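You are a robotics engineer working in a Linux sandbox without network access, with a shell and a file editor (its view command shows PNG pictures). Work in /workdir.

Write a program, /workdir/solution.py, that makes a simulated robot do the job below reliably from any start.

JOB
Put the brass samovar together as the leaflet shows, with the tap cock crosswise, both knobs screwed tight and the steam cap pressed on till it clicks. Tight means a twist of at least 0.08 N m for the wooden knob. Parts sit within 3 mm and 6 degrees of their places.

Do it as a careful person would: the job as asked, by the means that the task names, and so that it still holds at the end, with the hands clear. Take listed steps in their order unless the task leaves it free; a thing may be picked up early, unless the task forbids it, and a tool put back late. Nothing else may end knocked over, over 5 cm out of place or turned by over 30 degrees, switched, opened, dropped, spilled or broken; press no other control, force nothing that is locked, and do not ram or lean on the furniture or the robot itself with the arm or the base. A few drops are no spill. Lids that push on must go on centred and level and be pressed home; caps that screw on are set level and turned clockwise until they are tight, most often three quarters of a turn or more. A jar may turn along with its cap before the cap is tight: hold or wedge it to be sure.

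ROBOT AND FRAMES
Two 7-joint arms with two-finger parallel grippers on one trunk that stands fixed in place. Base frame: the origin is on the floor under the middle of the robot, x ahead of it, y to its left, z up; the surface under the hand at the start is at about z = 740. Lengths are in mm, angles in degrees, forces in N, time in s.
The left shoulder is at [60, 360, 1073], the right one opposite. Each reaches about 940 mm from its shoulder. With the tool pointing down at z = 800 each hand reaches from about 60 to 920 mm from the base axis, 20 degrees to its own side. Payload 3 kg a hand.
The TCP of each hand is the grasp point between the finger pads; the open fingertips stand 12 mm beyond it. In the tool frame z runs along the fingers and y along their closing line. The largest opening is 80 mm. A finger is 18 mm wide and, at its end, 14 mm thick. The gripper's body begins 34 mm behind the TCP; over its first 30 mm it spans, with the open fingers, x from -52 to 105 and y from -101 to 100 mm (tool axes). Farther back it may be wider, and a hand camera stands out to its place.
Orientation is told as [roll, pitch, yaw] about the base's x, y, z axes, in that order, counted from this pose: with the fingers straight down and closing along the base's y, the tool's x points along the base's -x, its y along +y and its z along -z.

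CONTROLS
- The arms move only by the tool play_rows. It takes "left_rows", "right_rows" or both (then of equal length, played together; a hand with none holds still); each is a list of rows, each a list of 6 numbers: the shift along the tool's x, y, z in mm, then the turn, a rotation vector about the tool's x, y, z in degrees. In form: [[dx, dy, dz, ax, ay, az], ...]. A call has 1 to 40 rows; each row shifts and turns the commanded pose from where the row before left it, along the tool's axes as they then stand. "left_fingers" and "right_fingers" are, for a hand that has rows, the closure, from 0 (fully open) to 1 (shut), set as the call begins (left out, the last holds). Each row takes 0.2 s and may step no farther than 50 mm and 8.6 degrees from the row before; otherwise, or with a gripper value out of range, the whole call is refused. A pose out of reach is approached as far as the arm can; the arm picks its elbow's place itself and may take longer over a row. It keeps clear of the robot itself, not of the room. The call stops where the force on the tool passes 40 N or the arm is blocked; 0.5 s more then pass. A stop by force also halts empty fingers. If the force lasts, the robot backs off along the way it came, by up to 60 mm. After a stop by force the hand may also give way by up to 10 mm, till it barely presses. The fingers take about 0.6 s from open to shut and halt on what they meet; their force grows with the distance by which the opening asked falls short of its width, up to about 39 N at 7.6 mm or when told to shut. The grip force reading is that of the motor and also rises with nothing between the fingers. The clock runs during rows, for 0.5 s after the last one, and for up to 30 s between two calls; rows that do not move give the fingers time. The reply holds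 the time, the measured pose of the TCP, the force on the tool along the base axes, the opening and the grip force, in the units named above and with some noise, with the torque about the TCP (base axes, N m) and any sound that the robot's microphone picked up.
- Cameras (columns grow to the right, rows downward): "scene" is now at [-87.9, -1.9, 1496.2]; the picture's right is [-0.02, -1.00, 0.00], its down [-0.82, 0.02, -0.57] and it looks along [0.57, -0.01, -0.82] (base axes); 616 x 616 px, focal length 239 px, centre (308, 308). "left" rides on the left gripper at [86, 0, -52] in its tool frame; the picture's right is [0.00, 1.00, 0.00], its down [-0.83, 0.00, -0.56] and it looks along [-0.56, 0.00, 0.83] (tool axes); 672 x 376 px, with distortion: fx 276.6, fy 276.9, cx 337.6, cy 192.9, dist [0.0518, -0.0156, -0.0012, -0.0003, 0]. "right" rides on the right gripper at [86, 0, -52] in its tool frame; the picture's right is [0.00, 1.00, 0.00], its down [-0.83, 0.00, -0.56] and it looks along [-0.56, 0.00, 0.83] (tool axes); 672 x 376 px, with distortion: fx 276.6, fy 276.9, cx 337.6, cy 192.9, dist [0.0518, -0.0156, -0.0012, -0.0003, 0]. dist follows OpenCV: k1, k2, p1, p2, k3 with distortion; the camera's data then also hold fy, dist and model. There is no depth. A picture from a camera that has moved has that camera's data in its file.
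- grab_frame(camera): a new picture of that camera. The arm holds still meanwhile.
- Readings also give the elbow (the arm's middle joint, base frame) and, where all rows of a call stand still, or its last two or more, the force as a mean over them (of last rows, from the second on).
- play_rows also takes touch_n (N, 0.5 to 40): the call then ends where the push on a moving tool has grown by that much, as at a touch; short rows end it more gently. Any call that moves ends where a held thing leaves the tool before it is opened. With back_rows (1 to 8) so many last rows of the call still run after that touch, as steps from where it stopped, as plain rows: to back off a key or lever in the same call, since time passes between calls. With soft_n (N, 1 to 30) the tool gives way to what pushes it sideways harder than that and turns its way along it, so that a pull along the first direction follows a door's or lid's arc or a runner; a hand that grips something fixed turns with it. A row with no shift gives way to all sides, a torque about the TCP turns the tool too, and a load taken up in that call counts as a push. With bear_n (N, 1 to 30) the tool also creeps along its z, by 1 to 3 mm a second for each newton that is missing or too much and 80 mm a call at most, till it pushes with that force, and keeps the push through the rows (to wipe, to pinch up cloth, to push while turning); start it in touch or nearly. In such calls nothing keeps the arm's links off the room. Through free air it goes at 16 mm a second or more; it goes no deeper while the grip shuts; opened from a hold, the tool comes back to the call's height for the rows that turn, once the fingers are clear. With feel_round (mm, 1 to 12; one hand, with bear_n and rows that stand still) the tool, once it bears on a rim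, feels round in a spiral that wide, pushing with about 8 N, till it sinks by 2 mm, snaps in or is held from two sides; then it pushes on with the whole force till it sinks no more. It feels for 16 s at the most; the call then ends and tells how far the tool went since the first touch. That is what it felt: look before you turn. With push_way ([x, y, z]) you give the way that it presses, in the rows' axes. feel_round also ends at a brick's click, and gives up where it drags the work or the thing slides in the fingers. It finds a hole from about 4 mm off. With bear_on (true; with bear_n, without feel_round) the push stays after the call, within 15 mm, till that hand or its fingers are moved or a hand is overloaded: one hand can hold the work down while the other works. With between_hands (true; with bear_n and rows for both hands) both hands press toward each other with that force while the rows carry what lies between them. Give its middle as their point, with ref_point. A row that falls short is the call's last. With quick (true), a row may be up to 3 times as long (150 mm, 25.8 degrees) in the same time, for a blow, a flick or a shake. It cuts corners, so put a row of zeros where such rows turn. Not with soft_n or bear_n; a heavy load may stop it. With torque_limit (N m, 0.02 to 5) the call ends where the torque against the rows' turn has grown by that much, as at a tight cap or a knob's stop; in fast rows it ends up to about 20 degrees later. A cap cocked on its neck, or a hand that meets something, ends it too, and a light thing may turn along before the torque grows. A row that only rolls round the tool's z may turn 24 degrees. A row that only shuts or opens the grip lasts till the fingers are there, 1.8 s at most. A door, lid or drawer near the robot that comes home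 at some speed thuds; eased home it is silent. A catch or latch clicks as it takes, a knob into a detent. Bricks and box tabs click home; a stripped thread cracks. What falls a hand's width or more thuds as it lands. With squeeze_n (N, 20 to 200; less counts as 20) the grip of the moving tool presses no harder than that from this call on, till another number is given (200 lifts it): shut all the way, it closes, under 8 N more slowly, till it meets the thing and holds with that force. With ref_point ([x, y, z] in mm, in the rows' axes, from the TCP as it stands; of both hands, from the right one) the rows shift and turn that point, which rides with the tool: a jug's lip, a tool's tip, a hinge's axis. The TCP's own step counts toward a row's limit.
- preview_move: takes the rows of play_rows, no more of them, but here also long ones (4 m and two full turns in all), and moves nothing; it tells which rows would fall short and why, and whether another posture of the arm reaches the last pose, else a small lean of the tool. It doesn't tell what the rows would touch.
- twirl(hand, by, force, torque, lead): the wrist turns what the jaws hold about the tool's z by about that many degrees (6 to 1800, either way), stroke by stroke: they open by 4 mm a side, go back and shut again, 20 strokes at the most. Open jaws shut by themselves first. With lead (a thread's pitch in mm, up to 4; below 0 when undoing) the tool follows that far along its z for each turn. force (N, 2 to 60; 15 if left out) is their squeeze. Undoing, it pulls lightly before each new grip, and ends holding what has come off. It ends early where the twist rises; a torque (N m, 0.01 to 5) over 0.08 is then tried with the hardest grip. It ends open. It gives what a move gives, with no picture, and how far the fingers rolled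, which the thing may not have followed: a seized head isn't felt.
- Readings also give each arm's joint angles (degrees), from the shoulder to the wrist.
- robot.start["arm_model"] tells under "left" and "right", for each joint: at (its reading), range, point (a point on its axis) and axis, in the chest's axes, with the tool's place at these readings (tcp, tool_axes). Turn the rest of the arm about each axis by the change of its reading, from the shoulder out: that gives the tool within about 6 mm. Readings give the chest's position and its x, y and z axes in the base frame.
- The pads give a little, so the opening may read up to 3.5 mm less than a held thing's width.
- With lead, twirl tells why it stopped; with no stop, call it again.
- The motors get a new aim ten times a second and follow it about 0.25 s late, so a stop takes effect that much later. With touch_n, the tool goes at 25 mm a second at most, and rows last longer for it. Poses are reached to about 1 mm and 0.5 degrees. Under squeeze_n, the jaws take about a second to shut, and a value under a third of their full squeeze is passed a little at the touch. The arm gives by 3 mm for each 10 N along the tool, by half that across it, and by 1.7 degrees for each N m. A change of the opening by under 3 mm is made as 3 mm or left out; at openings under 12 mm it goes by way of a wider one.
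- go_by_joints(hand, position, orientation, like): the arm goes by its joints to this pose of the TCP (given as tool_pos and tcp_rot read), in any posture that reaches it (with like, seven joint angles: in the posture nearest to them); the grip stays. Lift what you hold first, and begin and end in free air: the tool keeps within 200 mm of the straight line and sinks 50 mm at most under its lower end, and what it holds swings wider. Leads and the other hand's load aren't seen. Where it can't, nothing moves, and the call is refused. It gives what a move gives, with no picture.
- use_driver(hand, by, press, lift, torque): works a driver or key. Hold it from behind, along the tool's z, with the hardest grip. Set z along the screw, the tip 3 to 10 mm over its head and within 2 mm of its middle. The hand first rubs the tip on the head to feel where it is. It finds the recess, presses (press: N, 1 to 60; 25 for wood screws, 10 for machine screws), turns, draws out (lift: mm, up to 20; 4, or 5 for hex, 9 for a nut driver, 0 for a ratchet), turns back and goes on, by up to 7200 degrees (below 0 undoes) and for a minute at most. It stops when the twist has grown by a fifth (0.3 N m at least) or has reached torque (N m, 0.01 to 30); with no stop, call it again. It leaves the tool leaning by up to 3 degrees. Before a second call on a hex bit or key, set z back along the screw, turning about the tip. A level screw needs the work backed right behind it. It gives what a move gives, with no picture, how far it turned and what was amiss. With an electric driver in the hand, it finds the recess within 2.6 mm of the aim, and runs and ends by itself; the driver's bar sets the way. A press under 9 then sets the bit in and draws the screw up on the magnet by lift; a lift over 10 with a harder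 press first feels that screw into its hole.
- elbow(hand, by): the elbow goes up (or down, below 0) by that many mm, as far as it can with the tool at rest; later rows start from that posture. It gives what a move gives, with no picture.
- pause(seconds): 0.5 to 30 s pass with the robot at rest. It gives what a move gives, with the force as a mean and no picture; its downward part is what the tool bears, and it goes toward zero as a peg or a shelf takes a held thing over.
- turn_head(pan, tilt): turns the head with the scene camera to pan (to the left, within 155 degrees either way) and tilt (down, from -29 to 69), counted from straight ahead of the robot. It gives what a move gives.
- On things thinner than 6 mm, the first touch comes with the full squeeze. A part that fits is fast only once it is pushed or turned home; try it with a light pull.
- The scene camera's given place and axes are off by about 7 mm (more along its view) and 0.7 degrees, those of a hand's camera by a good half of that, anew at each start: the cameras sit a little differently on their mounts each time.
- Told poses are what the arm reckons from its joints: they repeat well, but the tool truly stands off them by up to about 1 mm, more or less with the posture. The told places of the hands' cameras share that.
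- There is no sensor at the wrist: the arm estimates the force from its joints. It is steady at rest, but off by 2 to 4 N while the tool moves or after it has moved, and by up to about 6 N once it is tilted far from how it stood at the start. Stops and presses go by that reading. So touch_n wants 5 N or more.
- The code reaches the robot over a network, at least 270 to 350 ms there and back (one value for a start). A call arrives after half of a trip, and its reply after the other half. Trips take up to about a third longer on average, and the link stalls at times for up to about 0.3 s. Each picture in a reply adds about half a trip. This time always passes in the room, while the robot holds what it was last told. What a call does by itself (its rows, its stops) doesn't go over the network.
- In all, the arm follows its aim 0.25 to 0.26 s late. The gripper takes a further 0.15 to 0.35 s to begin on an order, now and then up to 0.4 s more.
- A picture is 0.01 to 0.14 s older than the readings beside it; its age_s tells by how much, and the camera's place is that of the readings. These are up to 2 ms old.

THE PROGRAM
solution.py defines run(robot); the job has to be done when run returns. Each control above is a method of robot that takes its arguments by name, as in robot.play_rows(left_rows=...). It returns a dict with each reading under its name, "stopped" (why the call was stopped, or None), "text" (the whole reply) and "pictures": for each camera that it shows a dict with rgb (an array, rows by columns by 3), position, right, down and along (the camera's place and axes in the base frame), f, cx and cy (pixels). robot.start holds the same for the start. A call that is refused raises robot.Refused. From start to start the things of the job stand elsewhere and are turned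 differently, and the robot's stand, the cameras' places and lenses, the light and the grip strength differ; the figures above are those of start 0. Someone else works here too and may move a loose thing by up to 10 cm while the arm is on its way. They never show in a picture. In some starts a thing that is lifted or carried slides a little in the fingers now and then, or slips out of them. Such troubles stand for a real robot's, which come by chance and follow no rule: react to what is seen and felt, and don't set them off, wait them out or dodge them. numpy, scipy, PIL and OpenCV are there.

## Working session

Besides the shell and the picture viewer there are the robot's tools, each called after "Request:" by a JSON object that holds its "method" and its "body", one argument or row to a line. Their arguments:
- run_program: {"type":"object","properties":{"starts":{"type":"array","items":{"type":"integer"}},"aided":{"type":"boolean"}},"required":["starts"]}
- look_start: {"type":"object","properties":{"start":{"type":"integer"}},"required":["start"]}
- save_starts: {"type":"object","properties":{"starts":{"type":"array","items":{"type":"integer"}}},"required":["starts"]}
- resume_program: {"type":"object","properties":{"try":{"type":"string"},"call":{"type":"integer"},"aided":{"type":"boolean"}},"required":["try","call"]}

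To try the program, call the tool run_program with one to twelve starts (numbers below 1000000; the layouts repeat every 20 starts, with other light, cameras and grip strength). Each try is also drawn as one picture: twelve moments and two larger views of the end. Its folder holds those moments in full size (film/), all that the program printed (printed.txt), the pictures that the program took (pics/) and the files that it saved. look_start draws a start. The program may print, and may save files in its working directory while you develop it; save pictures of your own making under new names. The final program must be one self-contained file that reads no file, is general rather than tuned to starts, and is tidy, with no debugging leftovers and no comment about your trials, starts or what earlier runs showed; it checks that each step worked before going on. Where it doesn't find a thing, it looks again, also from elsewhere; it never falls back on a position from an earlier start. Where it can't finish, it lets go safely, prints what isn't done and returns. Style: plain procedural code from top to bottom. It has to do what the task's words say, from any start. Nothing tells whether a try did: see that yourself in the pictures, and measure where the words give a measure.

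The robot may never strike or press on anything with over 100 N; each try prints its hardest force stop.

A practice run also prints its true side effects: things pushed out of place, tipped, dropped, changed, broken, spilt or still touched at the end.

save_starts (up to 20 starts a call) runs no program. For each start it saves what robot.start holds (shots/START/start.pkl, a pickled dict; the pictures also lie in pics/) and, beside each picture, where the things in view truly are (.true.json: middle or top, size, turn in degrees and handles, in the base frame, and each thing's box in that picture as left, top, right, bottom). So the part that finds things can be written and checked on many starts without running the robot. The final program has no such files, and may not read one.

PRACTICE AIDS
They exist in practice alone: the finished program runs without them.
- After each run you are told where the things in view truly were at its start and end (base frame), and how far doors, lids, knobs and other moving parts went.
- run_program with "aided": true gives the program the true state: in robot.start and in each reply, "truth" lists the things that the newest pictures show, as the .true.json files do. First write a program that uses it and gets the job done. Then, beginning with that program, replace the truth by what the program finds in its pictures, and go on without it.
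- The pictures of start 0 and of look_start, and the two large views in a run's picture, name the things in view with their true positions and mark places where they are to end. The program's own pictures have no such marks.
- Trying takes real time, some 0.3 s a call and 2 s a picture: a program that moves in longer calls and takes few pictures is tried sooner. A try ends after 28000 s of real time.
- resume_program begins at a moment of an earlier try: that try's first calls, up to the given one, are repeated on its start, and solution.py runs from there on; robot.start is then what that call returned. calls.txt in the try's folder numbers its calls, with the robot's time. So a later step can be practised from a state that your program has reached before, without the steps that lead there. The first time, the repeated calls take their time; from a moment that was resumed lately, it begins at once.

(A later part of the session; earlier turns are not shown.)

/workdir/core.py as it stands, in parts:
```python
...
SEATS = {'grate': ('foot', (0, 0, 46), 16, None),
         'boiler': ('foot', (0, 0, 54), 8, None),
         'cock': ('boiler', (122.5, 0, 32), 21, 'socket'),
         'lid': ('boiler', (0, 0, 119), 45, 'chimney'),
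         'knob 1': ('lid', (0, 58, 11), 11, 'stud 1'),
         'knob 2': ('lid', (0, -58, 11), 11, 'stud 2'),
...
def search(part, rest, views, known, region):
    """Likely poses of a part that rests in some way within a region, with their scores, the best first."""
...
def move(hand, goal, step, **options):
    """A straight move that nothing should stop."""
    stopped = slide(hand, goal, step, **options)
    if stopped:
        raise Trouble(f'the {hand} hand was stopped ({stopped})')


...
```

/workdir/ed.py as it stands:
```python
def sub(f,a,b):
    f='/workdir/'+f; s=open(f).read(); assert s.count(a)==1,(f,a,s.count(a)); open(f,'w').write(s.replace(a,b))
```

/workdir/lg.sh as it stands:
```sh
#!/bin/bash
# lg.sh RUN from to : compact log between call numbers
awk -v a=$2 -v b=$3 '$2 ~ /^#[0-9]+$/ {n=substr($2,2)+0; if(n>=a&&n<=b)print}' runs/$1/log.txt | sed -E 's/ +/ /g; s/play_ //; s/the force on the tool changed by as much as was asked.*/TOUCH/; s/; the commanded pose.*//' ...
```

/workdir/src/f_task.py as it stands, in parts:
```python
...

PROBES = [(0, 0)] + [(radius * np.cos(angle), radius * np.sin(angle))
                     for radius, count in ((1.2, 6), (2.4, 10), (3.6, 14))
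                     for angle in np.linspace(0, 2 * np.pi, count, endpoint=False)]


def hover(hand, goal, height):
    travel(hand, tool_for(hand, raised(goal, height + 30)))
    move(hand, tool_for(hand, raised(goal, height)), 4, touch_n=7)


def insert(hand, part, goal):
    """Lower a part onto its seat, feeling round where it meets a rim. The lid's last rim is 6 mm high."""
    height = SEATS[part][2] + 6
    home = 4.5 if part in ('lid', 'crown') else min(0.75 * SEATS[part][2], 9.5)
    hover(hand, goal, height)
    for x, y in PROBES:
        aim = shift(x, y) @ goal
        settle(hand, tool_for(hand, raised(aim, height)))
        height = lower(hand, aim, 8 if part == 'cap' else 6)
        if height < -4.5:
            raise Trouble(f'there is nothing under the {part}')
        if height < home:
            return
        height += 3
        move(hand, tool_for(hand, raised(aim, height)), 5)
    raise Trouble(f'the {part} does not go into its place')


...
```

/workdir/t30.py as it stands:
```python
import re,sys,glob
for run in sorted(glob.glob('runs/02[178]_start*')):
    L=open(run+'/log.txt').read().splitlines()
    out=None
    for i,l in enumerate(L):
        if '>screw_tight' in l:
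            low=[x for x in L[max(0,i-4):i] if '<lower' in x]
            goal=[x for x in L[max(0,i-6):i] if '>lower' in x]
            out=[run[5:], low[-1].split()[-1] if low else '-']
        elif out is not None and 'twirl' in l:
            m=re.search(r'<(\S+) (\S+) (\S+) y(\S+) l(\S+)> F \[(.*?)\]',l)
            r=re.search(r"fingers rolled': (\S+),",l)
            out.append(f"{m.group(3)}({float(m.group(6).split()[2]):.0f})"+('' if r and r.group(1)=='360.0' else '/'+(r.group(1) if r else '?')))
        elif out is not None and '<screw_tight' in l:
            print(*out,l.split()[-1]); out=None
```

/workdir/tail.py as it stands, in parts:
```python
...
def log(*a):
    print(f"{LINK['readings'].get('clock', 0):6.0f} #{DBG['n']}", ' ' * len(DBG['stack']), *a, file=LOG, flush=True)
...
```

```bash
cd /workdir && cat > t31.py <<'EOF'
import re,sys,glob,collections
D=collections.defaultdict(list)
for run in sorted(glob.glob('runs/0[12][0-9]_start*')):
    if int(run[5:8])<17: continue
    try: L=open(run+'/log.txt').read().splitlines()
    except: continue
    cur=None
    for l in L:
        m=re.search(r'>insert (left|right) (.*?) <',l)
        if m:
            cur=[run[5:]]; D[m.group(2).rstrip(' 12')].append(cur); continue
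        if cur is not None:
            if '<lower' in l: cur.append(round(float(l.split()[-1]),1))
            elif 'TROUBLE' in l: cur.append(l.split('TROUBLE')[1][:40]); cur=None
            elif re.search(r'>(release|screw_tight|press_cap|put_right|set_down)',l): cur=None
for p,rows in D.items():
    one=[r[1] for r in rows if len(r)==2 and not isinstance(r[1],str)]
    print('==',p,len(rows),'first-time',sorted(one))
    for r in rows:
        if len(r)!=2 or isinstance(r[1],str): print('   ',*r)
EOF
python3 t31.py | cut -c1-420
```

```text
== grate 49 first-time [-0.8, -0.8, -0.4, -0.4, -0.4, -0.3, -0.3, -0.3, -0.3, -0.2, -0.2, -0.1, -0.1, -0.1, -0.1, -0.1, 0.0, 0.0, -0.0, 0.0, 0.0, 0.1, 0.1, 0.1, 0.1, 0.1, 0.1, 0.1, 0.2, 0.2, 0.2, 0.2, 0.2, 0.3, 0.3, 0.3, 0.3, 0.4, 0.4, 0.4, 0.4, 0.4, 0.6, 0.6, 0.6, 2.2]
    017_start129  the left hand was stopped on its way (s
    021_start137  test drop
    027_start165  the left hand was stopped on its way (s
== boiler 57 first-time [-0.5, -0.5, -0.5, -0.4, -0.4, -0.4, -0.4, -0.3, -0.3, -0.2, -0.2, -0.2, -0.1, -0.1, -0.1, -0.1, -0.1, 0.0, -0.0, -0.0, 0.0, 0.1, 0.1, 0.1, 0.1, 0.1, 0.1, 0.2, 0.2, 0.2, 0.2, 0.2, 0.2, 0.2, 0.2, 0.2, 0.2, 0.3, 0.3, 0.3, 0.3, 0.3, 0.4, 0.4, 0.4, 0.4, 0.4, 0.4, 0.5, 0.6, 0.6, 0.8]
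    021_start136  test drop
    021_start138  the left hand was stopped on its way (s
    021_start143  the left hand was stopped on its way (s
    027_start167  the left hand was stopped on its way (s
    028_start174  the left hand was stopped on its way (s
== lid 46 first-time [-1.4, -0.8, -0.6, -0.6, -0.5, -0.5, -0.5, -0.4, -0.4, -0.4, -0.3, -0.3, -0.2, -0.2, -0.2, -0.2, -0.2, -0.2, -0.1, -0.1, -0.1, -0.1, -0.1, -0.1, 0.0, -0.0, -0.0, -0.0, 0.1, 0.1, 0.2, 0.2, 0.2, 0.2, 0.3, 0.4, 0.4, 0.5, 1.9, 3.6]
    017_start127 5.5 5.5 5.5 5.5 5.7 5.5 5.5 5.5 5.5 5.7 5.8 6.2 6.0 6.0 5.2 4.5 3.5
    021_start137  test drop
    027_start170  the right hand was stopped on its way (
    028_start168 6.5 6.5 6.2 6.2 6.2 6.0 6.0 6.0 6.0 5.8 6.0 5.8 6.0 6.3 5.8 5.7 5.0 5.5 5.2 5.3 5.0 5.3 5.0 5.2 5.2 5.3 5.5 5.2 5.5 5.0 5.0  the lid does not go into its place
    028_start170 4.7 4.7 4.7 4.9 4.9 4.9 4.6 4.8 4.6 4.4
    028_start183 5.4 5.6 5.4 5.5 5.6 5.2 5.3 5.3 5.2 5.3 5.9 5.7 5.7 5.5 5.6 5.3 5.0 4.9 5.0 5.7 5.3 5.3 5.7 5.6 5.8 5.5 5.4 5.3 5.2 5.1 5.7  the lid does not go into its place
== knob 83 first-time [4.2, 4.2, 4.3, 4.3, 4.3, 4.4, 4.5, 4.6, 4.6, 4.6, 4.7, 4.7, 4.7, 4.7, 4.7, 4.7, 4.7, 4.7, 4.7, 4.7, 4.7, 4.7, 4.8, 4.8, 4.8, 4.8, 4.8, 4.8, 4.8, 4.8, 4.8, 4.8, 4.8, 4.9, 4.9, 4.9, 4.9, 4.9, 4.9, 5.0, 5.0, 5.0, 5.0, 5.0, 5.0, 5.1, 5.1, 5.2, 5.2, 5.2, 5.2, 5.2, 5.2, 5.2, 5.2, 5.2, 5.2, 5.2, 5.3, 5.3, 5.3, 5.3, 5.4, 5.4, 5.5, 6.2, 6.5, 6.5, 6.9, 7.2, 7.3, 7.5, 7.8, 7.8, 9.2, 9.3, 9.4]
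    017_start130 -6.1  there is nothing under the knob 1
    017_start130 -6.0  there is nothing under the knob 1
    021_start139  test drop
    027_start160 9.7 10.1 10.2 10.0 5.4
    027_start162 9.0 9.7 9.2 4.5
    027_start167 8.8 9.1 9.4 9.5 4.6
== cap 42 first-time [0.3, 0.8, 0.8, 0.9, 0.9, 0.9, 0.9, 1.0, 1.1, 1.1, 1.1, 1.1, 1.2, 1.2, 1.2, 1.2, 1.2, 1.2, 1.3, 1.3, 1.3, 1.3, 1.3, 1.3, 1.4, 1.4, 1.4, 1.5, 1.5, 1.5, 1.5, 1.6, 1.6, 1.6, 1.7, 1.8, 2.0, 4.1]
    017_start128 9.3 9.6 8.8 1.4
    027_start167  the left hand was stopped on its way (s
    028_start170  the right hand was stopped on its way (
    028_start178  the left hand was stopped on its way (s
== crown 41 first-time [-0.7, -0.5, -0.5, -0.5, -0.4, -0.4, -0.4, -0.3, -0.3, -0.3, -0.2, -0.2, -0.1, -0.1, -0.1, -0.1, -0.1, -0.1, -0.1, 0.0, 0.1, 0.1, 0.1, 0.1, 0.1, 0.2, 0.2, 0.3, 0.3, 0.3, 0.4, 0.4, 0.4, 0.4, 0.5, 0.6]
    021_start139  test drop
    021_start146  the left hand was stopped on its way (s
    021_start146 9.8 10.2 9.8 9.8 9.7 9.9 9.8 9.8 9.8 9.8 10.1 9.8 9.8 9.8 10.1 9.6 9.8 9.9 9.7 10.2 9.6 10.1 9.8 9.7 9.8 10.2 9.9 10.2 9.9 9.8 10.1  the crown does not go into its place
    021_start146 9.7 9.6 9.8 9.6 9.5
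    027_start163  the left hand was stopped on its way (s
== teapot 40 first-time [-0.7, -0.6, -0.5, -0.5, -0.3, -0.3, -0.2, -0.2, -0.2, -0.2, -0.2, -0.2, -0.1, -0.1, -0.1, -0.1, -0.0, 0.0, 0.0, 0.0, 0.0, 0.1, 0.1, 0.1, 0.1, 0.2, 0.3, 0.4, 0.4, 0.4, 0.5, 0.5, 0.5, 0.6, 0.6, 1.1, 2.7]
    021_start146  the right hand does not get to its goal
    021_start146 16.7 16.7 16.8 16.9 16.8 16.8 16.7 16.8 16.8 16.9 16.9 16.8 16.8 16.7 16.7 16.6 16.6 16.5 17.0 17.0 16.8 16.9 16.8 16.8 16.7 16.6 16.5 16.7 13.0 14.0 3.7
    021_start150  the right hand was stopped on its way (
== teapot lid 37 first-time [-2.3, -2.1, -1.9, -1.9, -1.8, -1.8, -1.8, -1.7, -1.7, -1.7, -1.7, -1.7, -1.6, -1.6, -1.6, -1.6, -1.6, -1.5, -1.5, -1.5, -1.5, -1.4, -1.4, -1.3, -1.3, -1.3, -1.2, -1.2, -1.1, -1.1, -1.1, -1.0, -0.9, -0.3, 3.2, 3.3, 4.1]
```

```bash
cd /workdir && grep -n "TROUBLE" runs/028_start174/log.txt | head -3; n=$(grep "TROUBLE" runs/028_start174/log.txt | head -1 | sed -E 's/.*#([0-9]+) .*/\1/'); ./lg.sh 028_start174 $((n-8)) $((n+3)) 220 | grep -v -E "refine|identify"; python3 t12.py boiler,foot 028_start174 | head; ./lg.sh 028_start183 0 9999 160 | grep -A12 "does not go into" | grep -E "lower|set_"; cat src/d_plan.py
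```

```text
220:   172 #60      !TROUBLE the left hand was stopped on its way (stopped in row 20 (right hand): the held thing left the tool; the commanded pose is now the measured one)
221:   172 #60     !TROUBLE the left hand was stopped on its way (stopped in row 20 (right hand): the held thing left the tool; the commanded pose is now the measured one)
222:   172 #60    !TROUBLE the left hand was stopped on its way (stopped in row 20 (right hand): the held thing left the tool; the commanded pose is now the measured one)
 154 #52 . r 20 {'right_fingers': 0.675} <535.5 -76.8 808.3 y-100.5 l2.0> F [ 0.1 -0.7 1.4] o 26.2 j [30, 1, -45] -48 
 154 #53 snap 19 right
 158 #54 . r 12 {'touch_n': 8} <535.6 -76.5 757.6 y-100.6 l2.0> F [ 0.4 -0.1 1.3] o 26.2 j [30, 1, -44] -48 
 158 #54 >squeeze right knob 2 <534.9 -78.4 751.2 y-100.1 l88.0> <-2.5 0.0 2.0 y0.0 l90.0> 13
 159 #55 . r 2 <535.5 -76.5 753.5 y-100.1 l2.0> F [0.4 0.3 0.8] o 26.2 j [30, 1, -45] -49 
 161 #56 . r 2 {'right_fingers': 1.0} <535.4 -76.5 753.5 y-100.1 l2.0> F [0.4 0.2 0.9] o 13.0 j [30, 1, -45] -49 
 162 #57 . r 4 <535.1 -76.7 778.7 y-100.1 l2.0> F [ 1.1 -0.1 0. ] o 13.0 j [31, 0, -46] -49 
 162 #57 >hand_over right
 162 #57 >meeting right knob 2 <-2.5 0.0 2.0 y0.0 l90.0>
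 162 #57 <meeting (<700.0 -79.7 816.8 y90.0 l45.0> <0.0 0.0 31.0 y-0.0 l0.0>)
 166 #58 . r 11 <700.4 -79.3 820.3 y-89.9 l44.8> F [ 0.2 0.7 -0.9] o 13.0 j [-15, 38, -107] -124 
 167 #59 . elbow r 0 {'by': 26.587446501096792} <700.1 -79.1 820.4 y-89.9 l44.8> F [ 0.4 0.2 -1. ] o 13.0 j [7, 12, -120] -124 
 172 #60 . l 22 {'left_fingers': 0.4375} <701.0 28.7 988.7 y90.1 l45.1> F [-1.2 -0.5 0.5] o 44.9 j [21, -1, -106] -106 {'stopped': 'stopped in row 20 (right hand): the held thing left the tool
 172 #60 !TROUBLE the left hand was stopped on its way (stopped in row 20 (right hand): the held thing left the tool
 172 #60 !TROUBLE the left hand was stopped on its way (stopped in row 20 (right hand): the held thing left the tool
 172 #60 !TROUBLE the left hand was stopped on its way (stopped in row 20 (right hand): the held thing left the tool
 172 #60 !TROUBLE the left hand was stopped on its way (stopped in row 20 (right hand): the held thing left the tool
 172 #60 >let_go
 175 #61 . pause r 0 {'seconds': 1.5} <699.9 -79.4 820.6 y-89.9 l44.8> F [ 1. 1. -1.] o 0.0 j [7, 12, -120] -124 
 177 #62 . l 7 <701.1 67.8 1027.5 y90.1 l45.0> F [-0.7 0.2 -0.6] o 44.9 j [18, -3, -105] -105 
 177 #62 >note_drop right
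 179 #63 . r 7 <699.7 -117.4 860.3 y-89.9 l44.8> F [-0.1 0.5 -1.6] o 0.0 j [4, 11, -120] -123 
== 028_start174
36 #130 assemble:/fit:grate/find_seat:left,grate | foot 621 -40 771 160 0
49 #181 take_stock: | boiler 848 306 813 81 54
 628 #295 >set_aside right 27
 628 #295 >set_down right <640.0 -280.0 740.0 y90.0 l0.0> 27
 635 #296 >lower right <640.0 -280.0 740.0 y90.0 l0.0>
 639 #297 <lower 4.68


# ---------------------------------------------------------------- what is in the way

def carried(part):
    """Is a part in a hand, or fitted on one that is?"""
    return part in dict(HELD.values()) or part in FITTED and carried(SEATS[part][0])


def standing(*without):
    return {part: pose for part, pose in POSE.items() if part not in without and not carried(part)}


def update(part, pose):
    """Note a part's pose; what is fitted on it goes along."""
    for other in FITTED:
        if SEATS[other][0] == part and other in POSE:
            update(other, pose @ (inverse(POSE[part]) @ POSE[other] if part in POSE else shift(*SEATS[other][1])))
    POSE[part] = pose


def points_of(part):
    return np.vstack([shape['points'] for shape in SHAPES[kind(part)]])


def middle_of(part, pose):
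    return apply(pose, (0, 0, points_of(part)[:, 2].max() / 2))


def size_of(part, pose):
    """How far a part reaches out sideways from its middle."""
    return length((apply(pose, points_of(part)) - middle_of(part, pose))[:, :2]).max()


def cylinders_of(part, pose):
    rows = []
    for shape in SHAPES[kind(part)]:
        points = apply(pose, shape['points'])
        (x, y), radius = cv2.minEnclosingCircle(points[:, :2].astype(np.float32))
        rows.append((x, y, radius, points[:, 2].max()))
    return np.array(rows)


def obstacles(*without):
    return np.vstack([ROOM['clutter']] + [cylinders_of(*item) for item in standing(*without).items()])


def map_clutter(views):
    """Cylinders for what else stands on the table. The wide thing is the leaflet, which leans back."""
    share, weight = ground_map(views, [free_pixels(view, POSE) for view in views], 'table', 0)
    covered = ((share * weight < 0.5) & (weight > 0.5) & ROOM['top']).astype(np.uint8)
    covered = cv2.morphologyEx(covered, cv2.MORPH_OPEN, np.ones((9, 9), np.uint8))
    _, labels, stats, _ = cv2.connectedComponentsWithStats(covered)
    leaning = np.minimum(5.7 * np.cumsum(covered, axis=0), 275)
    tops = TABLE + np.where(stats[labels, cv2.CC_STAT_WIDTH] > 60, leaning, 180)
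    cylinders = np.dstack([GROUND[..., :2], np.full(tops.shape, 11), tops])
    return cylinders[::4, ::4][covered[::4, ::4] > 0]


def inland(points):
    """How far points are from the table's edge."""
    cells = (np.reshape(points, (-1, 3))[:, :2] - GROUND[0, 0, :2]) / 4
    return 4 * sample(ROOM['inland'], cells[:, ::-1])


def room_round(balls, cylinders):
    return min(gap(balls, cylinders), (balls[:, 2] - balls[:, 3]).min() - TABLE)


def clearance(hand, tool, cylinders):
    """The room round an arm and what it holds."""
    balls = [arm_balls(hand, tool), finger_balls(tool, reading(hand, 'opening') if hand in HELD else 80)]
    if hand in HELD:
        part, hold = HELD[hand]
        balls.append(balls_at(apply(tool @ hold, points_of(part)[::3]), 12))
    return room_round(np.vstack(balls), cylinders)


def cruise(hand, goal, width=None):
    """Go to a pose through free air, no higher than it takes to clear everything."""
    cylinders, step = obstacles(), 25 if hand in HELD else 45
    for height in np.arange(max(tool_of(hand)[2, 3], goal[2, 3]), 1250, 20):
        poses = route(hand, goal, height, step)
        if all(clearance(hand, pose, cylinders) > 14 for pose in poses if pose[2, 3] > height - 2):
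            break
    else:
        raise Trouble(f'there is no clear way for the {hand} hand')
    stopped = follow(hand, poses, step + 3, width=width)
    if stopped:
        raise Trouble(f'the {hand} hand was stopped on its way ({stopped})')


def untwist(hand):
    """Turn an upper arm that has wound itself round back. Where it stands upright, that hardly moves the tool."""
    outward = 23 * SIDE[hand]
    cruise(hand, from_polar(hand, (outward, 565, 1080, 0, 0, outward)))
    for distance, height in ((505, 1140), (565, 1140), (470, 1160), (620, 1160), (505, 1180)):
        goal = from_polar(hand, (outward, distance, height, 0, 0, outward))
        if abs(reading(hand, 'joint angles')[2]) > 30:
            with suppress(LINK['robot'].Refused):
                call('go_by_joints', hand=hand, position=goal[:3, 3].tolist(), orientation=[0, 0, outward],
                     like=[-23, 0, 0, 110, 0, 70, 0])
    AIM.pop(hand)


def travel(hand, goal, width=None):
    """Cruise to a pose, starting and ending in the elbow-up posture that the plans count on."""
    if abs(reading(hand, 'joint angles')[2]) > 70:
        untwist(hand)
    cruise(hand, goal, width)
    sag = posture(hand, goal)[1][2] - reading(hand, 'elbow')[2]
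    if sag > 25:
        call('elbow', hand=hand, by=float(sag))
    if miss(hand, goal) > 4:
        settle(hand, goal)


def parking(hand):
    return tool_at((430, 520 * SIDE[hand], 1080))


def park(hand):
    if miss(hand, parking(hand)) > 20:
        travel(hand, parking(hand), None if hand in HELD else 80)


# ---------------------------------------------------------------- choosing grips and places

def side_grip(rest, height, yaw, tilt):
    """The tool pose on a lying part, at some height of its axis, with the fingertips off the table."""
    point = apply(rest, (0, 0, height))
    tool = tool_at(point, yaw, tilt) @ shift(z=min(0, point[2] - 13.3 - abs(tilt) / 8))
    return inverse(rest) @ tool


def grips(part, pose, final):
    """Ways to take a part, for fitting it (final) or just moving it: cost, tool pose on it, width."""
    name, rest, tilts = kind(part), rest_of(part, pose), (0, -10, 10, -20, 20)
    if rest[2, 2] < -0.9:
        return [(abs(tilt) / 2, side_grip(rest, -1.5, yaw, tilt), SIDE_GRIPS[name][0][1])
                for yaw in range(0, 360, 15) for tilt in ([50] if final else tilts)]
    if lies(part, pose) and rest[2, 2] < 0.4:
        (end, thin), (middle, thick), long = SIDE_GRIPS[name]
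        if final or middle is None:
            return [(0, side_grip(rest, end, 0, -np.degrees(np.arcsin(rest[2, 2]))), thin)]
        return [(abs(tilt) / 2 + abs(skew) + 12 * bool(yaw % 180), side_grip(rest, middle, yaw + skew, tilt),
                 long if yaw % 180 else thick)
                for yaw in range(0, 360, 90 if long else 180) for skew in (0, -15, 15)
                for tilt in (*tilts, -30, 30, -45, 45)]
    height, width = GRIPS[name]
    yaws = {'cock': (0, 180), 'teapot': (-40, -20, 0, 20, 40, 140, 160, 180, 200, 220)}.get(name, range(0, 360, 15))
    if lies(part, pose):
        yaws = [bearing(rest[2]), bearing(-rest[2])]
    elif name == 'cock':
        tilts = [-25] if final else [*tilts, -25]
    elif final and name in ('knob', 'cap'):
        tilts = [0]
    elif name == 'lid' and 'knob 1' in FITTED:
        yaws = [yaw for yaw in yaws if 30 <= yaw % 90 <= 60]
    elif name == 'boiler' and 'lid' in FITTED:
        height += 11.5
    # The heavy tap is least likely to tip the boiler in the fingers if they close along it.
    return [(abs(tilt) / 2 + (name == 'boiler') * abs(yaw % 180 - 90) / 12,
             tool_at((0, 0, height + (name != 'cock') * abs(tilt) / 10), yaw, tilt), width)
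            for yaw in yaws for tilt in tilts]


def opening_for(width):
    return min(80, width + 13)


def strain(hand, tool, width, cylinders, finger_cylinders):
    """What a tool pose costs in lack of room and reach; inf if the arm cannot take it."""
    if not (in_reach(hand, tool) and in_reach(hand, raised(tool, 55))):
        return np.inf
    room = min(room_round(arm_balls(hand, tool), cylinders) + 2, gap(finger_balls(tool, width), finger_cylinders))
    reach, roll = stretch(hand, tool), posture(hand, tool)[3]
    if room < 2.5:
        return np.inf
    return max(0, 22 - room) + max(0, abs(roll) - 70) / 12 + max(0, reach - 650, 280 - reach) / 5


def plan(part, options, goals, hands=HANDS, support=None):
    """The cheapest way to take a part to one of the goals: hand, grip, width and goal, or None.

    Each goal comes with a cost of its own; a goal of None is left open till the part is stood up.
    """
    cylinders, beside = obstacles(part), obstacles(part, support)
    best, choice = np.inf, None
    for hand in hands:
        costs = [cost + strain(hand, POSE[part] @ grip, opening_for(width), cylinders, beside)
                 for cost, grip, width in options]
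        for index in np.argsort(costs):
            _, grip, width = options[index]
            for extra, goal in goals:
                total = costs[index] + extra
                if total < best - 0.5 and goal is not None:
                    total += strain(hand, goal @ grip, opening_for(width), cylinders, beside)
                    total += length(rotation_of(inverse(POSE[part]) @ goal)) / 60
                if total < best - 0.5:
                    best, choice = total, (hand, grip, width, goal)
    return choice


def spins(part, seat):
    """The poses, each with a cost, in which a part may go on its seat."""
    if part == 'boiler':
        return [(abs(yaw), shift(*seat[:3, 3]) @ turn(z=bearing(ROOM['site'][:3, 0]) + yaw)) for yaw in (0, -12, 12)]
    yaws = {'lid': [0], 'teapot': [0], 'cock': (0, 180)}.get(part, range(0, 360, 15))
    return [(0, seat @ turn(z=yaw)) for yaw in yaws]


def tower_on(site):
    return cylinders_of('boiler', raised(site, SEATS['boiler'][1][2]))


def least_strain(pose, options, hands, cylinders):
    return min(strain(hand, pose @ grip, opening_for(width), cylinders, cylinders)
               for hand in hands for _, grip, width in options)


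def ease_of_taking(part, pose, hands, cylinders):
    """The least strain with which a part that allows only one or two grips can be taken for fitting."""
    options = grips(part, pose, True)
    return 0 if len(options) > 2 else least_strain(pose, options, hands, cylinders)


def spare_places(part, hand, rest):
    """Free places for a part on the table where a hand works with ease, each with a cost."""
    spots = GROUND[::5, ::5].reshape(-1, 3)
    around = np.vstack([obstacles(part), tower_on(ROOM['site'])])
    cylinders = np.vstack([around, tower_on(ROOM['site']) + (0, 0, 75, 0)])
    size = size_of(part, rest)
    free = (length(spots[:, None, :2] - cylinders[:, :2]) - cylinders[:, 2]).min(1) - size
    away = spots - shoulder(hand)
    costs = (np.maximum(0, 100 - free) + np.maximum(0, np.abs(length(away[:, :2]) - 500) - 90)
             + np.maximum(0, 150 - inland(spots)) / 3 + length((spots - POSE[part][:3, 3])[:, :2]) / 15) / 3
    costs[(free < 20) | (inland(spots) < size + 55) | (np.abs(spots[:, 1]) > 470)] = np.inf
    places = []
    for _ in range(5):
        index = costs.argmin()
        for yaw in range(0, 360, 30):
            place = resting(rest, *spots[index, :2], yaw)
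            places.append((costs[index] + 2 * ease_of_taking(part, place, [hand], around), place))
        costs[length(spots - spots[index]) < 70] = np.inf
    return places


def loose():
    """The parts that may be moved about on the table."""
    return standing('foot', 'block', *FITTED)


def under_boiler(part):
    """Is it the boiler, with what is on it, that keeps both hands from a loose part?"""
    options = grips(part, POSE[part], False)
    fitted, lifted = (least_strain(POSE[part], options, HANDS, obstacles(*without)) for without in (loose(), SEATS))
    return 'boiler' in FITTED and lifted < fitted == np.inf


def elbow_room(part, tower):
    """How much room is to spare between the samovar's site and the hand that is to take a part."""
    needed = 100 if lies(part, POSE[part]) or part == 'cock' else 85
    return gap(balls_at(middle_of(part, POSE[part]), needed), tower) + 35 * (part == 'grate')


def in_the_way(site):
    """The parts that would be hard to take with the samovar on a site."""
    tower = tower_on(site)
    return [part for part, pose in loose().items() if part != 'boiler'
            and (elbow_room(part, tower) < 0 or ease_of_taking(part, pose, HANDS, tower) == np.inf)]


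def site_cost(site, slack):
    """What speaks against building the samovar on a site."""
    spot, fixed, tower = site[:3, 3], obstacles(*SEATS, 'foot'), tower_on(site)
    if (max(length((spot - shoulder(hand))[:2]) for hand in HANDS) > 690 + slack or inland(spot) < 90 - slack
            or gap(balls_at(spot, 90 - slack), np.vstack([fixed, cylinders_of('boiler', POSE['boiler'])])) < 0
            or gap(balls_at(spot + (0, 0, 170), 150 - slack), fixed) < 0):
        return np.inf
    at_tap = site @ tool_at((122.5, 0, 132), 180, -25)
    rooms = [elbow_room(part, tower) for part in loose() if part != 'boiler']
    return (sum(min(250, strain(hand, at_tap, 50, fixed, fixed) / 3) for hand in HANDS)
            + sum(100 if room < 0 else max(0, 40 - room) / 3 for room in rooms))


def choose_site():
    """The best site that both arms reach; the foot's own place is preferred."""
    here = POSE['foot'][:3, 3]
    best = (np.inf, None)
    for spot in [here, *block(np.arange(440, 661, 20), np.arange(-120, 121, 20), [TABLE])]:
        for tap in (180, 150, 210, 120, 240):
            site = shift(*spot[:2], TABLE) @ turn(z=tap)
            cost = site_cost(site, 12 if spot is here else 0)
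            if cost == np.inf:
                break
            cost += abs(tap - 180) / 10 + (0 if spot is here else 70 + abs(spot[0] - 560) / 20 + abs(spot[1]) / 15)
            best = min(best, (cost, site), key=lambda option: option[0])
    if best[1] is None:
        raise Trouble('there is no room to build the samovar')
    return best[1]


def plan_move(part, hands):
    """A way to take a part to a free place; one that lies is taken by its end, if that is free."""
    pose = POSE[part]
    choice = lies(part, pose) and plan(part, grips(part, pose, True), [(0, None)], hands)
    for hand in hands:
        choice = choice or plan(part, grips(part, pose, False), spare_places(part, hand, rest_of(part, pose)), [hand])
    return choice


def plan_fitting(part, seat, hands):
    return plan(part, grips(part, POSE[part], True), spins(part, seat), hands, SEATS[part][0])


def meeting(giver, part, grip):
    """The part's pose for a handover, low over the table where both arms have room, and the taker's grip."""
    cylinders, taker = obstacles(part) + (0, 0, 10, 10), OTHER[giver]
    take = tool_at((0, 0, GRIPS[kind(part)][0]), 180 + bearing(grip[:3, 2]), -25 if part == 'cock' else 0)
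    tilt = -np.degrees(np.arccos(grip[:3, 2] @ take[:3, 2])) / 2
    slopes = {yaw: tool_at((0, 0, 0), yaw - 90 * SIDE[giver], tilt) @ inverse(grip) for yaw in (0, -25, 25)}
    spots = block(np.arange(380, 701, 40), np.arange(-280, 281, 40), np.arange(820, 1100, 30))
    costs = ((spots[:, 2] - 820) / 4 + np.maximum(0, 170 - inland(spots)) / 2 + np.abs(spots[:, 1]) / 50
             + np.maximum(0, 130 - length((spots - POSE['foot'][:3, 3])[:, :2])))
    best = (np.inf, None)
    for index in costs.argsort():
        for yaw, slope in slopes.items():
            pose, cost = shift(*spots[index]) @ slope, costs[index] + abs(yaw) / 5
            back = pose @ shift(z=75) @ take
            for hand, tool in ((giver, pose @ grip), (taker, pose @ take), (taker, back @ shift(z=-45)),
                               (taker, back @ turn(z=80 * SIDE[giver]))):
                if cost < best[0]:
                    cost += strain(hand, tool, 45, cylinders, cylinders)
            best = min(best, (cost, pose), key=lambda option: option[0])
    if best[1] is None:
        raise Trouble('there is no room for a handover')
    return best[1], take
```

```bash
cd /workdir && cp -r src src_c9
python3 - <<'EOF'
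from ed import sub
sub('src/f_task.py', '''PROBES = [(0, 0)] + [(radius * np.cos(angle), radius * np.sin(angle))
                     for radius, count in ((1.2, 6), (2.4, 10), (3.6, 14))
                     for angle in np.linspace(0, 2 * np.pi, count, endpoint=False)]
''', '''PROBES = [(radius * np.cos(angle), radius * np.sin(angle))
          for radius, count in ((0, 1), (1.2, 6), (2.4, 10), (0, 1), (3.6, 14), (0, 1))
          for angle in np.linspace(0, 2 * np.pi, count, endpoint=False)]
''')
sub('src/f_task.py', '''    """Lower a part onto its seat, feeling round where it meets a rim. The lid's last rim is 6 mm high."""
    height = SEATS[part][2] + 6
    home = 4.5 if part in ('lid', 'crown') else min(0.75 * SEATS[part][2], 9.5)
    hover(hand, goal, height)
''', '''    """Lower a part onto its seat, feeling round where it meets a rim.

    One that has slid in the fingers is home early; that shows once a rim has been felt higher up.
    """
    height, home = SEATS[part][2] + 6, min(0.75 * SEATS[part][2], 8.5)
    hover(hand, goal, height)
''')
sub('src/f_task.py', '''        height += 3
        move(hand''', '''        home, height = max(home, height - 3.5), height + 7
        move(hand''')
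EOF
n=$(grep "TROUBLE" runs/028_start174/log.txt | sed -E 's/.*#([0-9]+) .*/\1/' | uniq | tr '\n' ' '); echo $n; ./lg.sh 028_start174 170 200 200 | grep -v -E "refine|identify" | head -50
```

```text
60 175 246 318 389 462 534
 462 #170 snap 48 left
 466 #171 . l 12 {'touch_n': 8} <744.5 419.3 896.6 y-85.6 l0.0> F [-1.3 -0.2 -1.3] o 60.1 j [-2, -3, 88] 89 
 466 #171 >squeeze left boiler <744.5 418.8 740.0 y34.4 l0.0> <0.0 0.0 153.0 y-120.0 l0.0> 47
 468 #172 . l 2 <744.7 419.1 892.9 y-85.6 l0.0> F [-0.8 -0.3 -1.2] o 60.1 j [-2, -3, 88] 89 
 470 #173 . l 2 {'left_fingers': 1.0} <744.6 419.1 892.8 y-85.6 l0.0> F [ 0.1 -0.2 -1.6] o 48.1 j [-2, -3, 88] 89 
 471 #174 . l 4 <744.7 418.9 917.8 y-85.6 l0.1> F [ 0. 1. -9.4] o 48.1 j [-2, -3, 88] 89 
 471 #174 >insert left boiler <620.7 -40.1 794.0 y180.0 l0.0>
 471 #174 >hover left <620.7 -40.1 794.0 y180.0 l0.0> 14
 474 #175 . l 32 <747.2 368.0 991.7 y-108.1 l0.0> F [-0.3 1. -1.5] o 0.4 j [-1, 0, 71] 71 {'stopped': 'stopped in row 7 (left hand): the held thing left the tool
 474 #175 !TROUBLE the left hand was stopped on its way (stopped in row 7 (left hand): the held thing left the tool
 474 #175 !TROUBLE the left hand was stopped on its way (stopped in row 7 (left hand): the held thing left the tool
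 474 #175 !TROUBLE the left hand was stopped on its way (stopped in row 7 (left hand): the held thing left the tool
 474 #175 !TROUBLE the left hand was stopped on its way (stopped in row 7 (left hand): the held thing left the tool
 474 #175 >let_go
 476 #176 . pause r 0 {'seconds': 1.5} <429.4 -519.4 1080.0 y179.7 l0.1> F [ 0.6 -0.5 -0.2] o 79.8 j [15, -34, -7] -23 
 476 #176 >note_drop left
 478 #177 . l 7 <747.2 368.1 1046.8 y-108.0 l0.1> F [-0.8 -0.2 -2.2] o 0.0 j [-1, 0, 71] 71 
 481 #178 . l 12 {'left_fingers': 0.0} <429.9 519.7 1079.3 y179.9 l0.2> F [-0.5 0.9 -1.5] o 80.0 j [-13, -10, -19] -23 
 481 #178 >take_stock
 485 #179 . l 12 {'left_fingers': 0.0} <430.1 129.9 1075.4 y180.0 l9.9> F [-0.3 -0.3 0. ] o 80.0 j [8, 20, 23] 29 
 485 #180 snap 49 left
 487 #181 . l 6 {'left_fingers': 0.0} <629.9 130.1 1074.1 y179.9 l5.3> F [-0.7 0.8 -0.8] o 80.0 j [6, 17, 24] 21 
 487 #182 snap 50 left
 491 #183 . l 9 {'left_fingers': 0.0} <630.2 420.2 1074.8 y179.9 l5.2> F [-1.2 -0.7 -0.5] o 80.0 j [-11, 5, -5] -6 
 491 #184 snap 51 left
 493 #185 . l 6 {'left_fingers': 0.0} <429.4 419.5 1074.5 y179.9 l9.6> F [-1.2 0.7 -0.5] o 80.0 j [-14, 5, -10] -8 
 493 #186 snap 52 left
 496 #187 . l 5 {'left_fingers': 0.0} <429.4 520.2 1080.0 y179.8 l0.2> F [ 0. -1.2 -2. ] o 80.0 j [-18, -4, -22] -24 
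 499 #188 . r 12 {'right_fingers': 0.0} <430.5 -129.1 1074.8 y179.6 l10.0> F [ 0.3 -0.3 1. ] o 79.8 j [37, -7, 30] 30 
 499 #189 snap 53 right
 502 #190 . r 6 {'right_fingers': 0.0} <630.8 -130.8 1075.7 y180.0 l4.8> F [-0.3 -1.1 0.2] o 79.8 j [31, -10, 19] 21 
 502 #191 snap 54 right
 505 #192 . r 9 {'right_fingers': 0.0} <629.6 -420.1 1075.1 y180.0 l4.8> F [-0.1 -0.2 0.3] o 79.8 j [14, -20, -8] -6 
 505 #193 snap 55 right
 507 #194 . r 6 {'right_fingers': 0.0} <430.3 -420.3 1075.2 y180.0 l10.2> F [-0.5 -0.4 0. ] o 79.8 j [15, -22, 0] -8 
 507 #195 snap 56 right
 510 #196 . r 5 {'right_fingers': 0.0} <430.8 -520.0 1080.1 y-179.8 l0.1> F [-0.1 0.5 -0.4] o 79.8 j [9, -30, -10] -24 
 510 #196 >look_closer [8]
 536 #197 . l 16 {'left_fingers': 0.0} <810.6 304.3 965.6 y86.0 l0.1> F [-1.5 0.6 -0.6] o 80.0 j [-1, 8, -87] -90 
 536 #198 snap 57 left
 542 #199 . l 24 {'left_fingers': 0.0} <810.7 304.3 965.6 y-94.1 l0.1> F [-0.8 0.4 -0.8] o 80.0 j [18, -20, 83] 90 
 542 #200 snap 58 left
 542 #200 <look_closer (view view)
```

```bash
cd /workdir && python3 - <<'EOF'
from ed import sub
sub('src/f_task.py', "home, height = max(home, height - 3.5), height + 7", "home, height = np.clip(height - 3.5, home, 12), height + 7")
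EOF
python3 v1.py 028_start174 50 51 57 58
```

```text
(no output)
```

View /tmp/m.png

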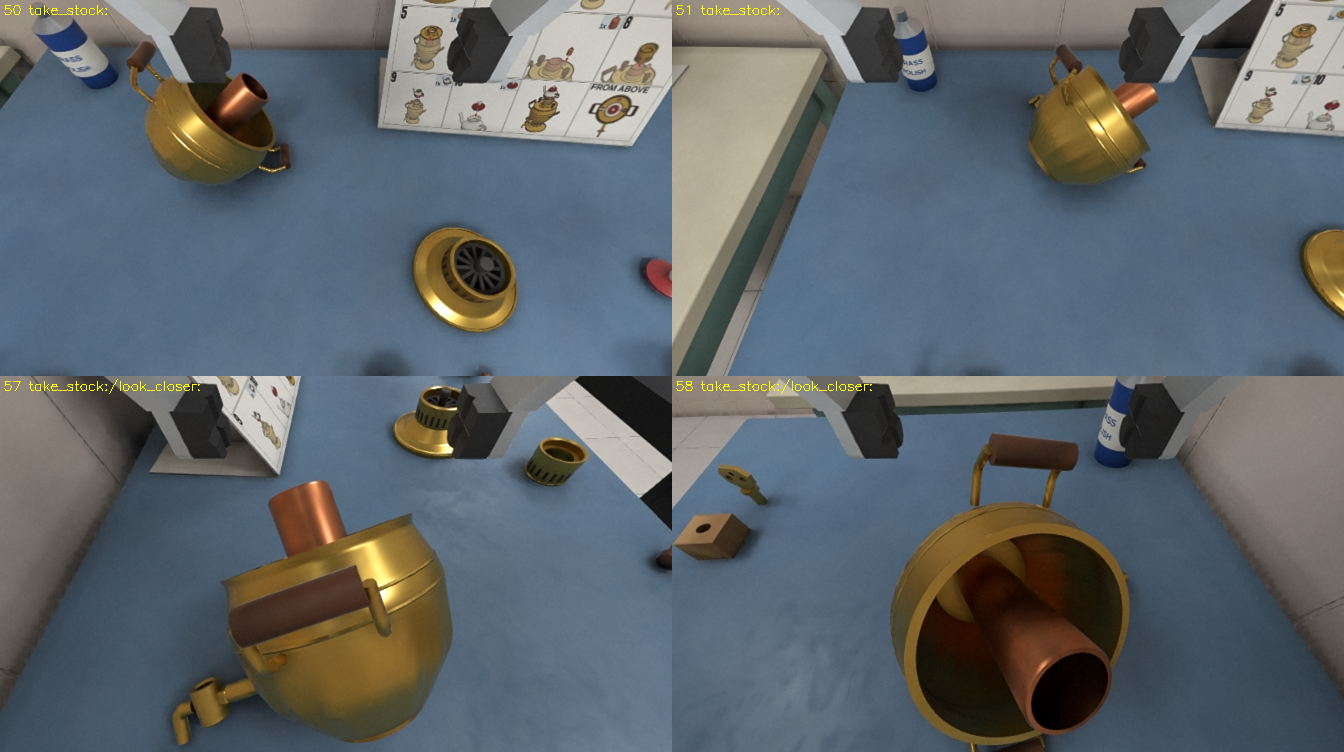

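```bash
cd /workdir && cat t18.py; python3 t18.py $(ls runs | grep -E "^0(16|17|21|27|28)_") 2>&1 | cut -c1-200
```

```text
# slip outcomes
from dev import *
import re
for run in sys.argv[1:]:
    L=open(f'runs/{run}/log.txt').read().split('\n'); 
    try: M=pickle.load(open(f'runs/{run}/meta.pkl','rb'))
    except Exception: continue
    part=None
    for l in L:
        m=re.search(r'>(?:pick|grasp) (left|right) ([a-z]+(?: lid| 1| 2)?)',l)
        if m: part=m.group(2)
        if 'left the tool' in l and 'TROUBLE' not in l and 'play' in l:
            n=int(re.search(r'#(\d+)',l).group(1)); pos=re.search(r'<([^>]*)>',l).group(1)
            out=[]
            for mm in M:
                if mm['n']>n and mm['n']<n+25:
                    for t in mm['truth'] or []:
                        if NAMES.get(t['name'])==kind(part):
                            s=(*np.round(t['centre']).astype(int).tolist(),int(t['tilt']))
                            if not any(max(abs(np.subtract(s,o)))<3 for o in out): out.append(s)
            print(run,n,part,'|',pos,'|',out)
016_start113 163 boiler | 614.9 501.2 1010.3 y-86.9 l0.3 | [(632, 559, 824, 0)]
016_start114 66 knob 1 | 458.4 -459.9 782.2 y-179.9 l0.2 | [(471, -436, 758, 180), (425, 234, 751, 92)]
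016_start114 238 knob 1 | 433.7 229.9 879.7 y-165.3 l8.9 | [(471, -436, 758, 180), (538, 326, 751, 92)]
016_start121 119 grate | 409.6 246.2 785.2 y180.0 l0.1 | [(410, 248, 753, 0)]
016_start121 404 cap | 427.9 427.3 778.6 y154.7 l0.1 | [(427, 434, 748, 89)]
017_start124 565 cap | 517.9 232.3 899.2 y-56.6 l29.7 | [(406, 298, 748, 89)]
017_start129 94 crown | 600.7 -142.2 798.9 y-134.9 l0.2 | [(600, -141, 760, 0)]
017_start129 187 grate | 595.4 247.0 856.6 y180.0 l0.1 | [(598, 245, 753, 0)]
017_start129 389 knob 2 | 673.4 376.7 970.0 y-174.2 l56.1 | [(623, -79, 942, 0), (767, 332, 751, 92)]
017_start135 264 knob 2 | 539.2 280.1 881.3 y89.8 l44.8 | [(544, 158, 750, 79), (624, -79, 942, 0)]
021_start136 46 grate | 550.0 7.9 911.9 y180.0 l0.2 | [(550, 6, 753, 0)]
021_start136 92 cock | 414.9 434.8 810.4 y132.5 l0.1 | [(417, 434, 769, 0)]
021_start136 123 cock | 416.5 434.3 810.9 y132.3 l0.2 | [(418, 434, 769, 0)]
021_start136 213 cap | 576.2 288.9 892.7 y144.0 l4.6 | [(532, 177, 748, 90)]
021_start136 330 boiler | 729.6 324.2 925.3 y-103.9 l0.4 | [(766, 324, 824, 0)]
021_start138 76 knob 2 | 504.0 280.3 860.1 y173.2 l3.3 | [(434, -56, 751, 92), (538, 244, 751, 92)]
021_start138 193 boiler | 686.9 254.0 992.3 y156.7 l0.2 | [(683, 256, 824, 0)]
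021_start138 437 cap | 631.4 274.4 910.3 y176.2 l19.0 | [(744, 265, 748, 90)]
021_start143 111 boiler | 639.6 223.6 979.1 y134.0 l0.3 | [(650, 261, 824, 0)]
021_start143 172 cock | 459.5 -119.7 810.4 y-89.9 l25.0 | [(485, -80, 749, 101)]
021_start143 495 crown | 387.2 -36.2 800.4 y90.1 l0.4 | [(387, -36, 760, 0)]
021_start146 147 knob 2 | 559.8 340.1 804.8 y-120.3 l0.2 | [(379, 94, 751, 92), (561, 340, 757, 0)]
021_start146 149 knob 2 | 559.6 340.5 811.6 y-120.2 l0.2 | [(379, 94, 751, 92), (561, 340, 757, 0)]
021_start146 527 crown | 539.3 279.8 880.1 y-89.8 l45.2 | []
021_start146 564 crown | 527.0 343.9 1017.6 y134.8 l0.0 | []
021_start150 477 crown | 640.1 360.6 948.4 y119.9 l0.2 | [(549, 393, 760, 0)]
021_start150 539 teapot | 618.8 16.5 1093.0 y-40.5 l0.1 | [(702, -272, 776, 0)]
027_start160 160 boiler | 745.6 444.6 920.0 y-177.5 l0.4 | [(723, 477, 824, 0)]
027_start163 44 cock | 502.3 -198.0 821.3 y-162.5 l0.2 | [(502, -147, 769, 0)]
027_start163 361 knob 1 | 459.8 200.0 874.3 y90.0 l0.4 | [(453, 124, 750, 79), (579, 443, 751, 92)]
027_start163 616 crown | 588.6 224.0 1032.3 y134.4 l0.1 | [(431, 250, 760, 0)]
027_start165 120 grate | 619.8 39.7 858.5 y119.9 l0.3 | [(621, 40, 799, 0)]
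027_start167 150 boiler | 553.9 325.3 991.5 y102.8 l0.4 | [(488, 328, 824, 0)]
027_start167 250 lid | 655.7 -275.1 795.9 y-133.8 l0.1 | [(657, -276, 754, 0)]
027_start167 438 cap | 538.1 300.5 980.4 y135.7 l0.5 | [(539, 300, 751, 0)]
027_start168 358 cap | 560.6 366.0 874.7 y-176.3 l0.1 | [(575, 347, 748, 89)]
027_start168 421 cap | 734.5 23.1 959.9 y-99.8 l32.7 | [(748, 60, 748, 89)]
027_start168 483 cap | 736.1 13.8 961.1 y-100.2 l31.6 | [(593, 136, 748, 89)]
027_start168 514 crown | 641.0 279.8 799.4 y-180.0 l0.1 | [(639, 280, 760, 0)]
027_start170 44 lid | 577.7 -61.1 843.7 y150.2 l0.1 | [(577, -60, 754, 0)]
027_start170 140 grate | 443.8 158.8 785.7 y-165.0 l0.1 | [(443, 160, 753, 0)]
027_start170 254 lid | 639.7 -460.7 860.6 y-150.2 l0.0 | [(640, -461, 754, 0)]
028_start168 129 foot | 603.0 16.6 824.7 y156.8 l0.3 | [(648, 52, 771, 0)]
028_start170 422 cap | 668.7 -400.1 1009.7 y138.0 l0.7 | [(658, -422, 751, 0)]
028_start174 60 knob 2 | 701.0 28.7 988.7 y90.1 l45.1 | [(673, -11, 751, 92), (425, 234, 751, 92)]
028_start174 175 boiler | 747.2 368.0 991.7 y-108.1 l0.0 | [(848, 306, 813, 54)]
028_start178 332 cap | 472.9 190.4 1010.7 y-117.6 l2.5 | [(387, 35, 748, 89)]
028_start178 410 cap | 657.7 136.2 990.5 y143.3 l0.4 | [(561, 121, 748, 89)]
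028_start183 429 knob 2 | 539.9 -281.4 880.0 y-89.6 l45.2 | [(535, -115, 751, 92), (623, -18, 942, 0)]
```

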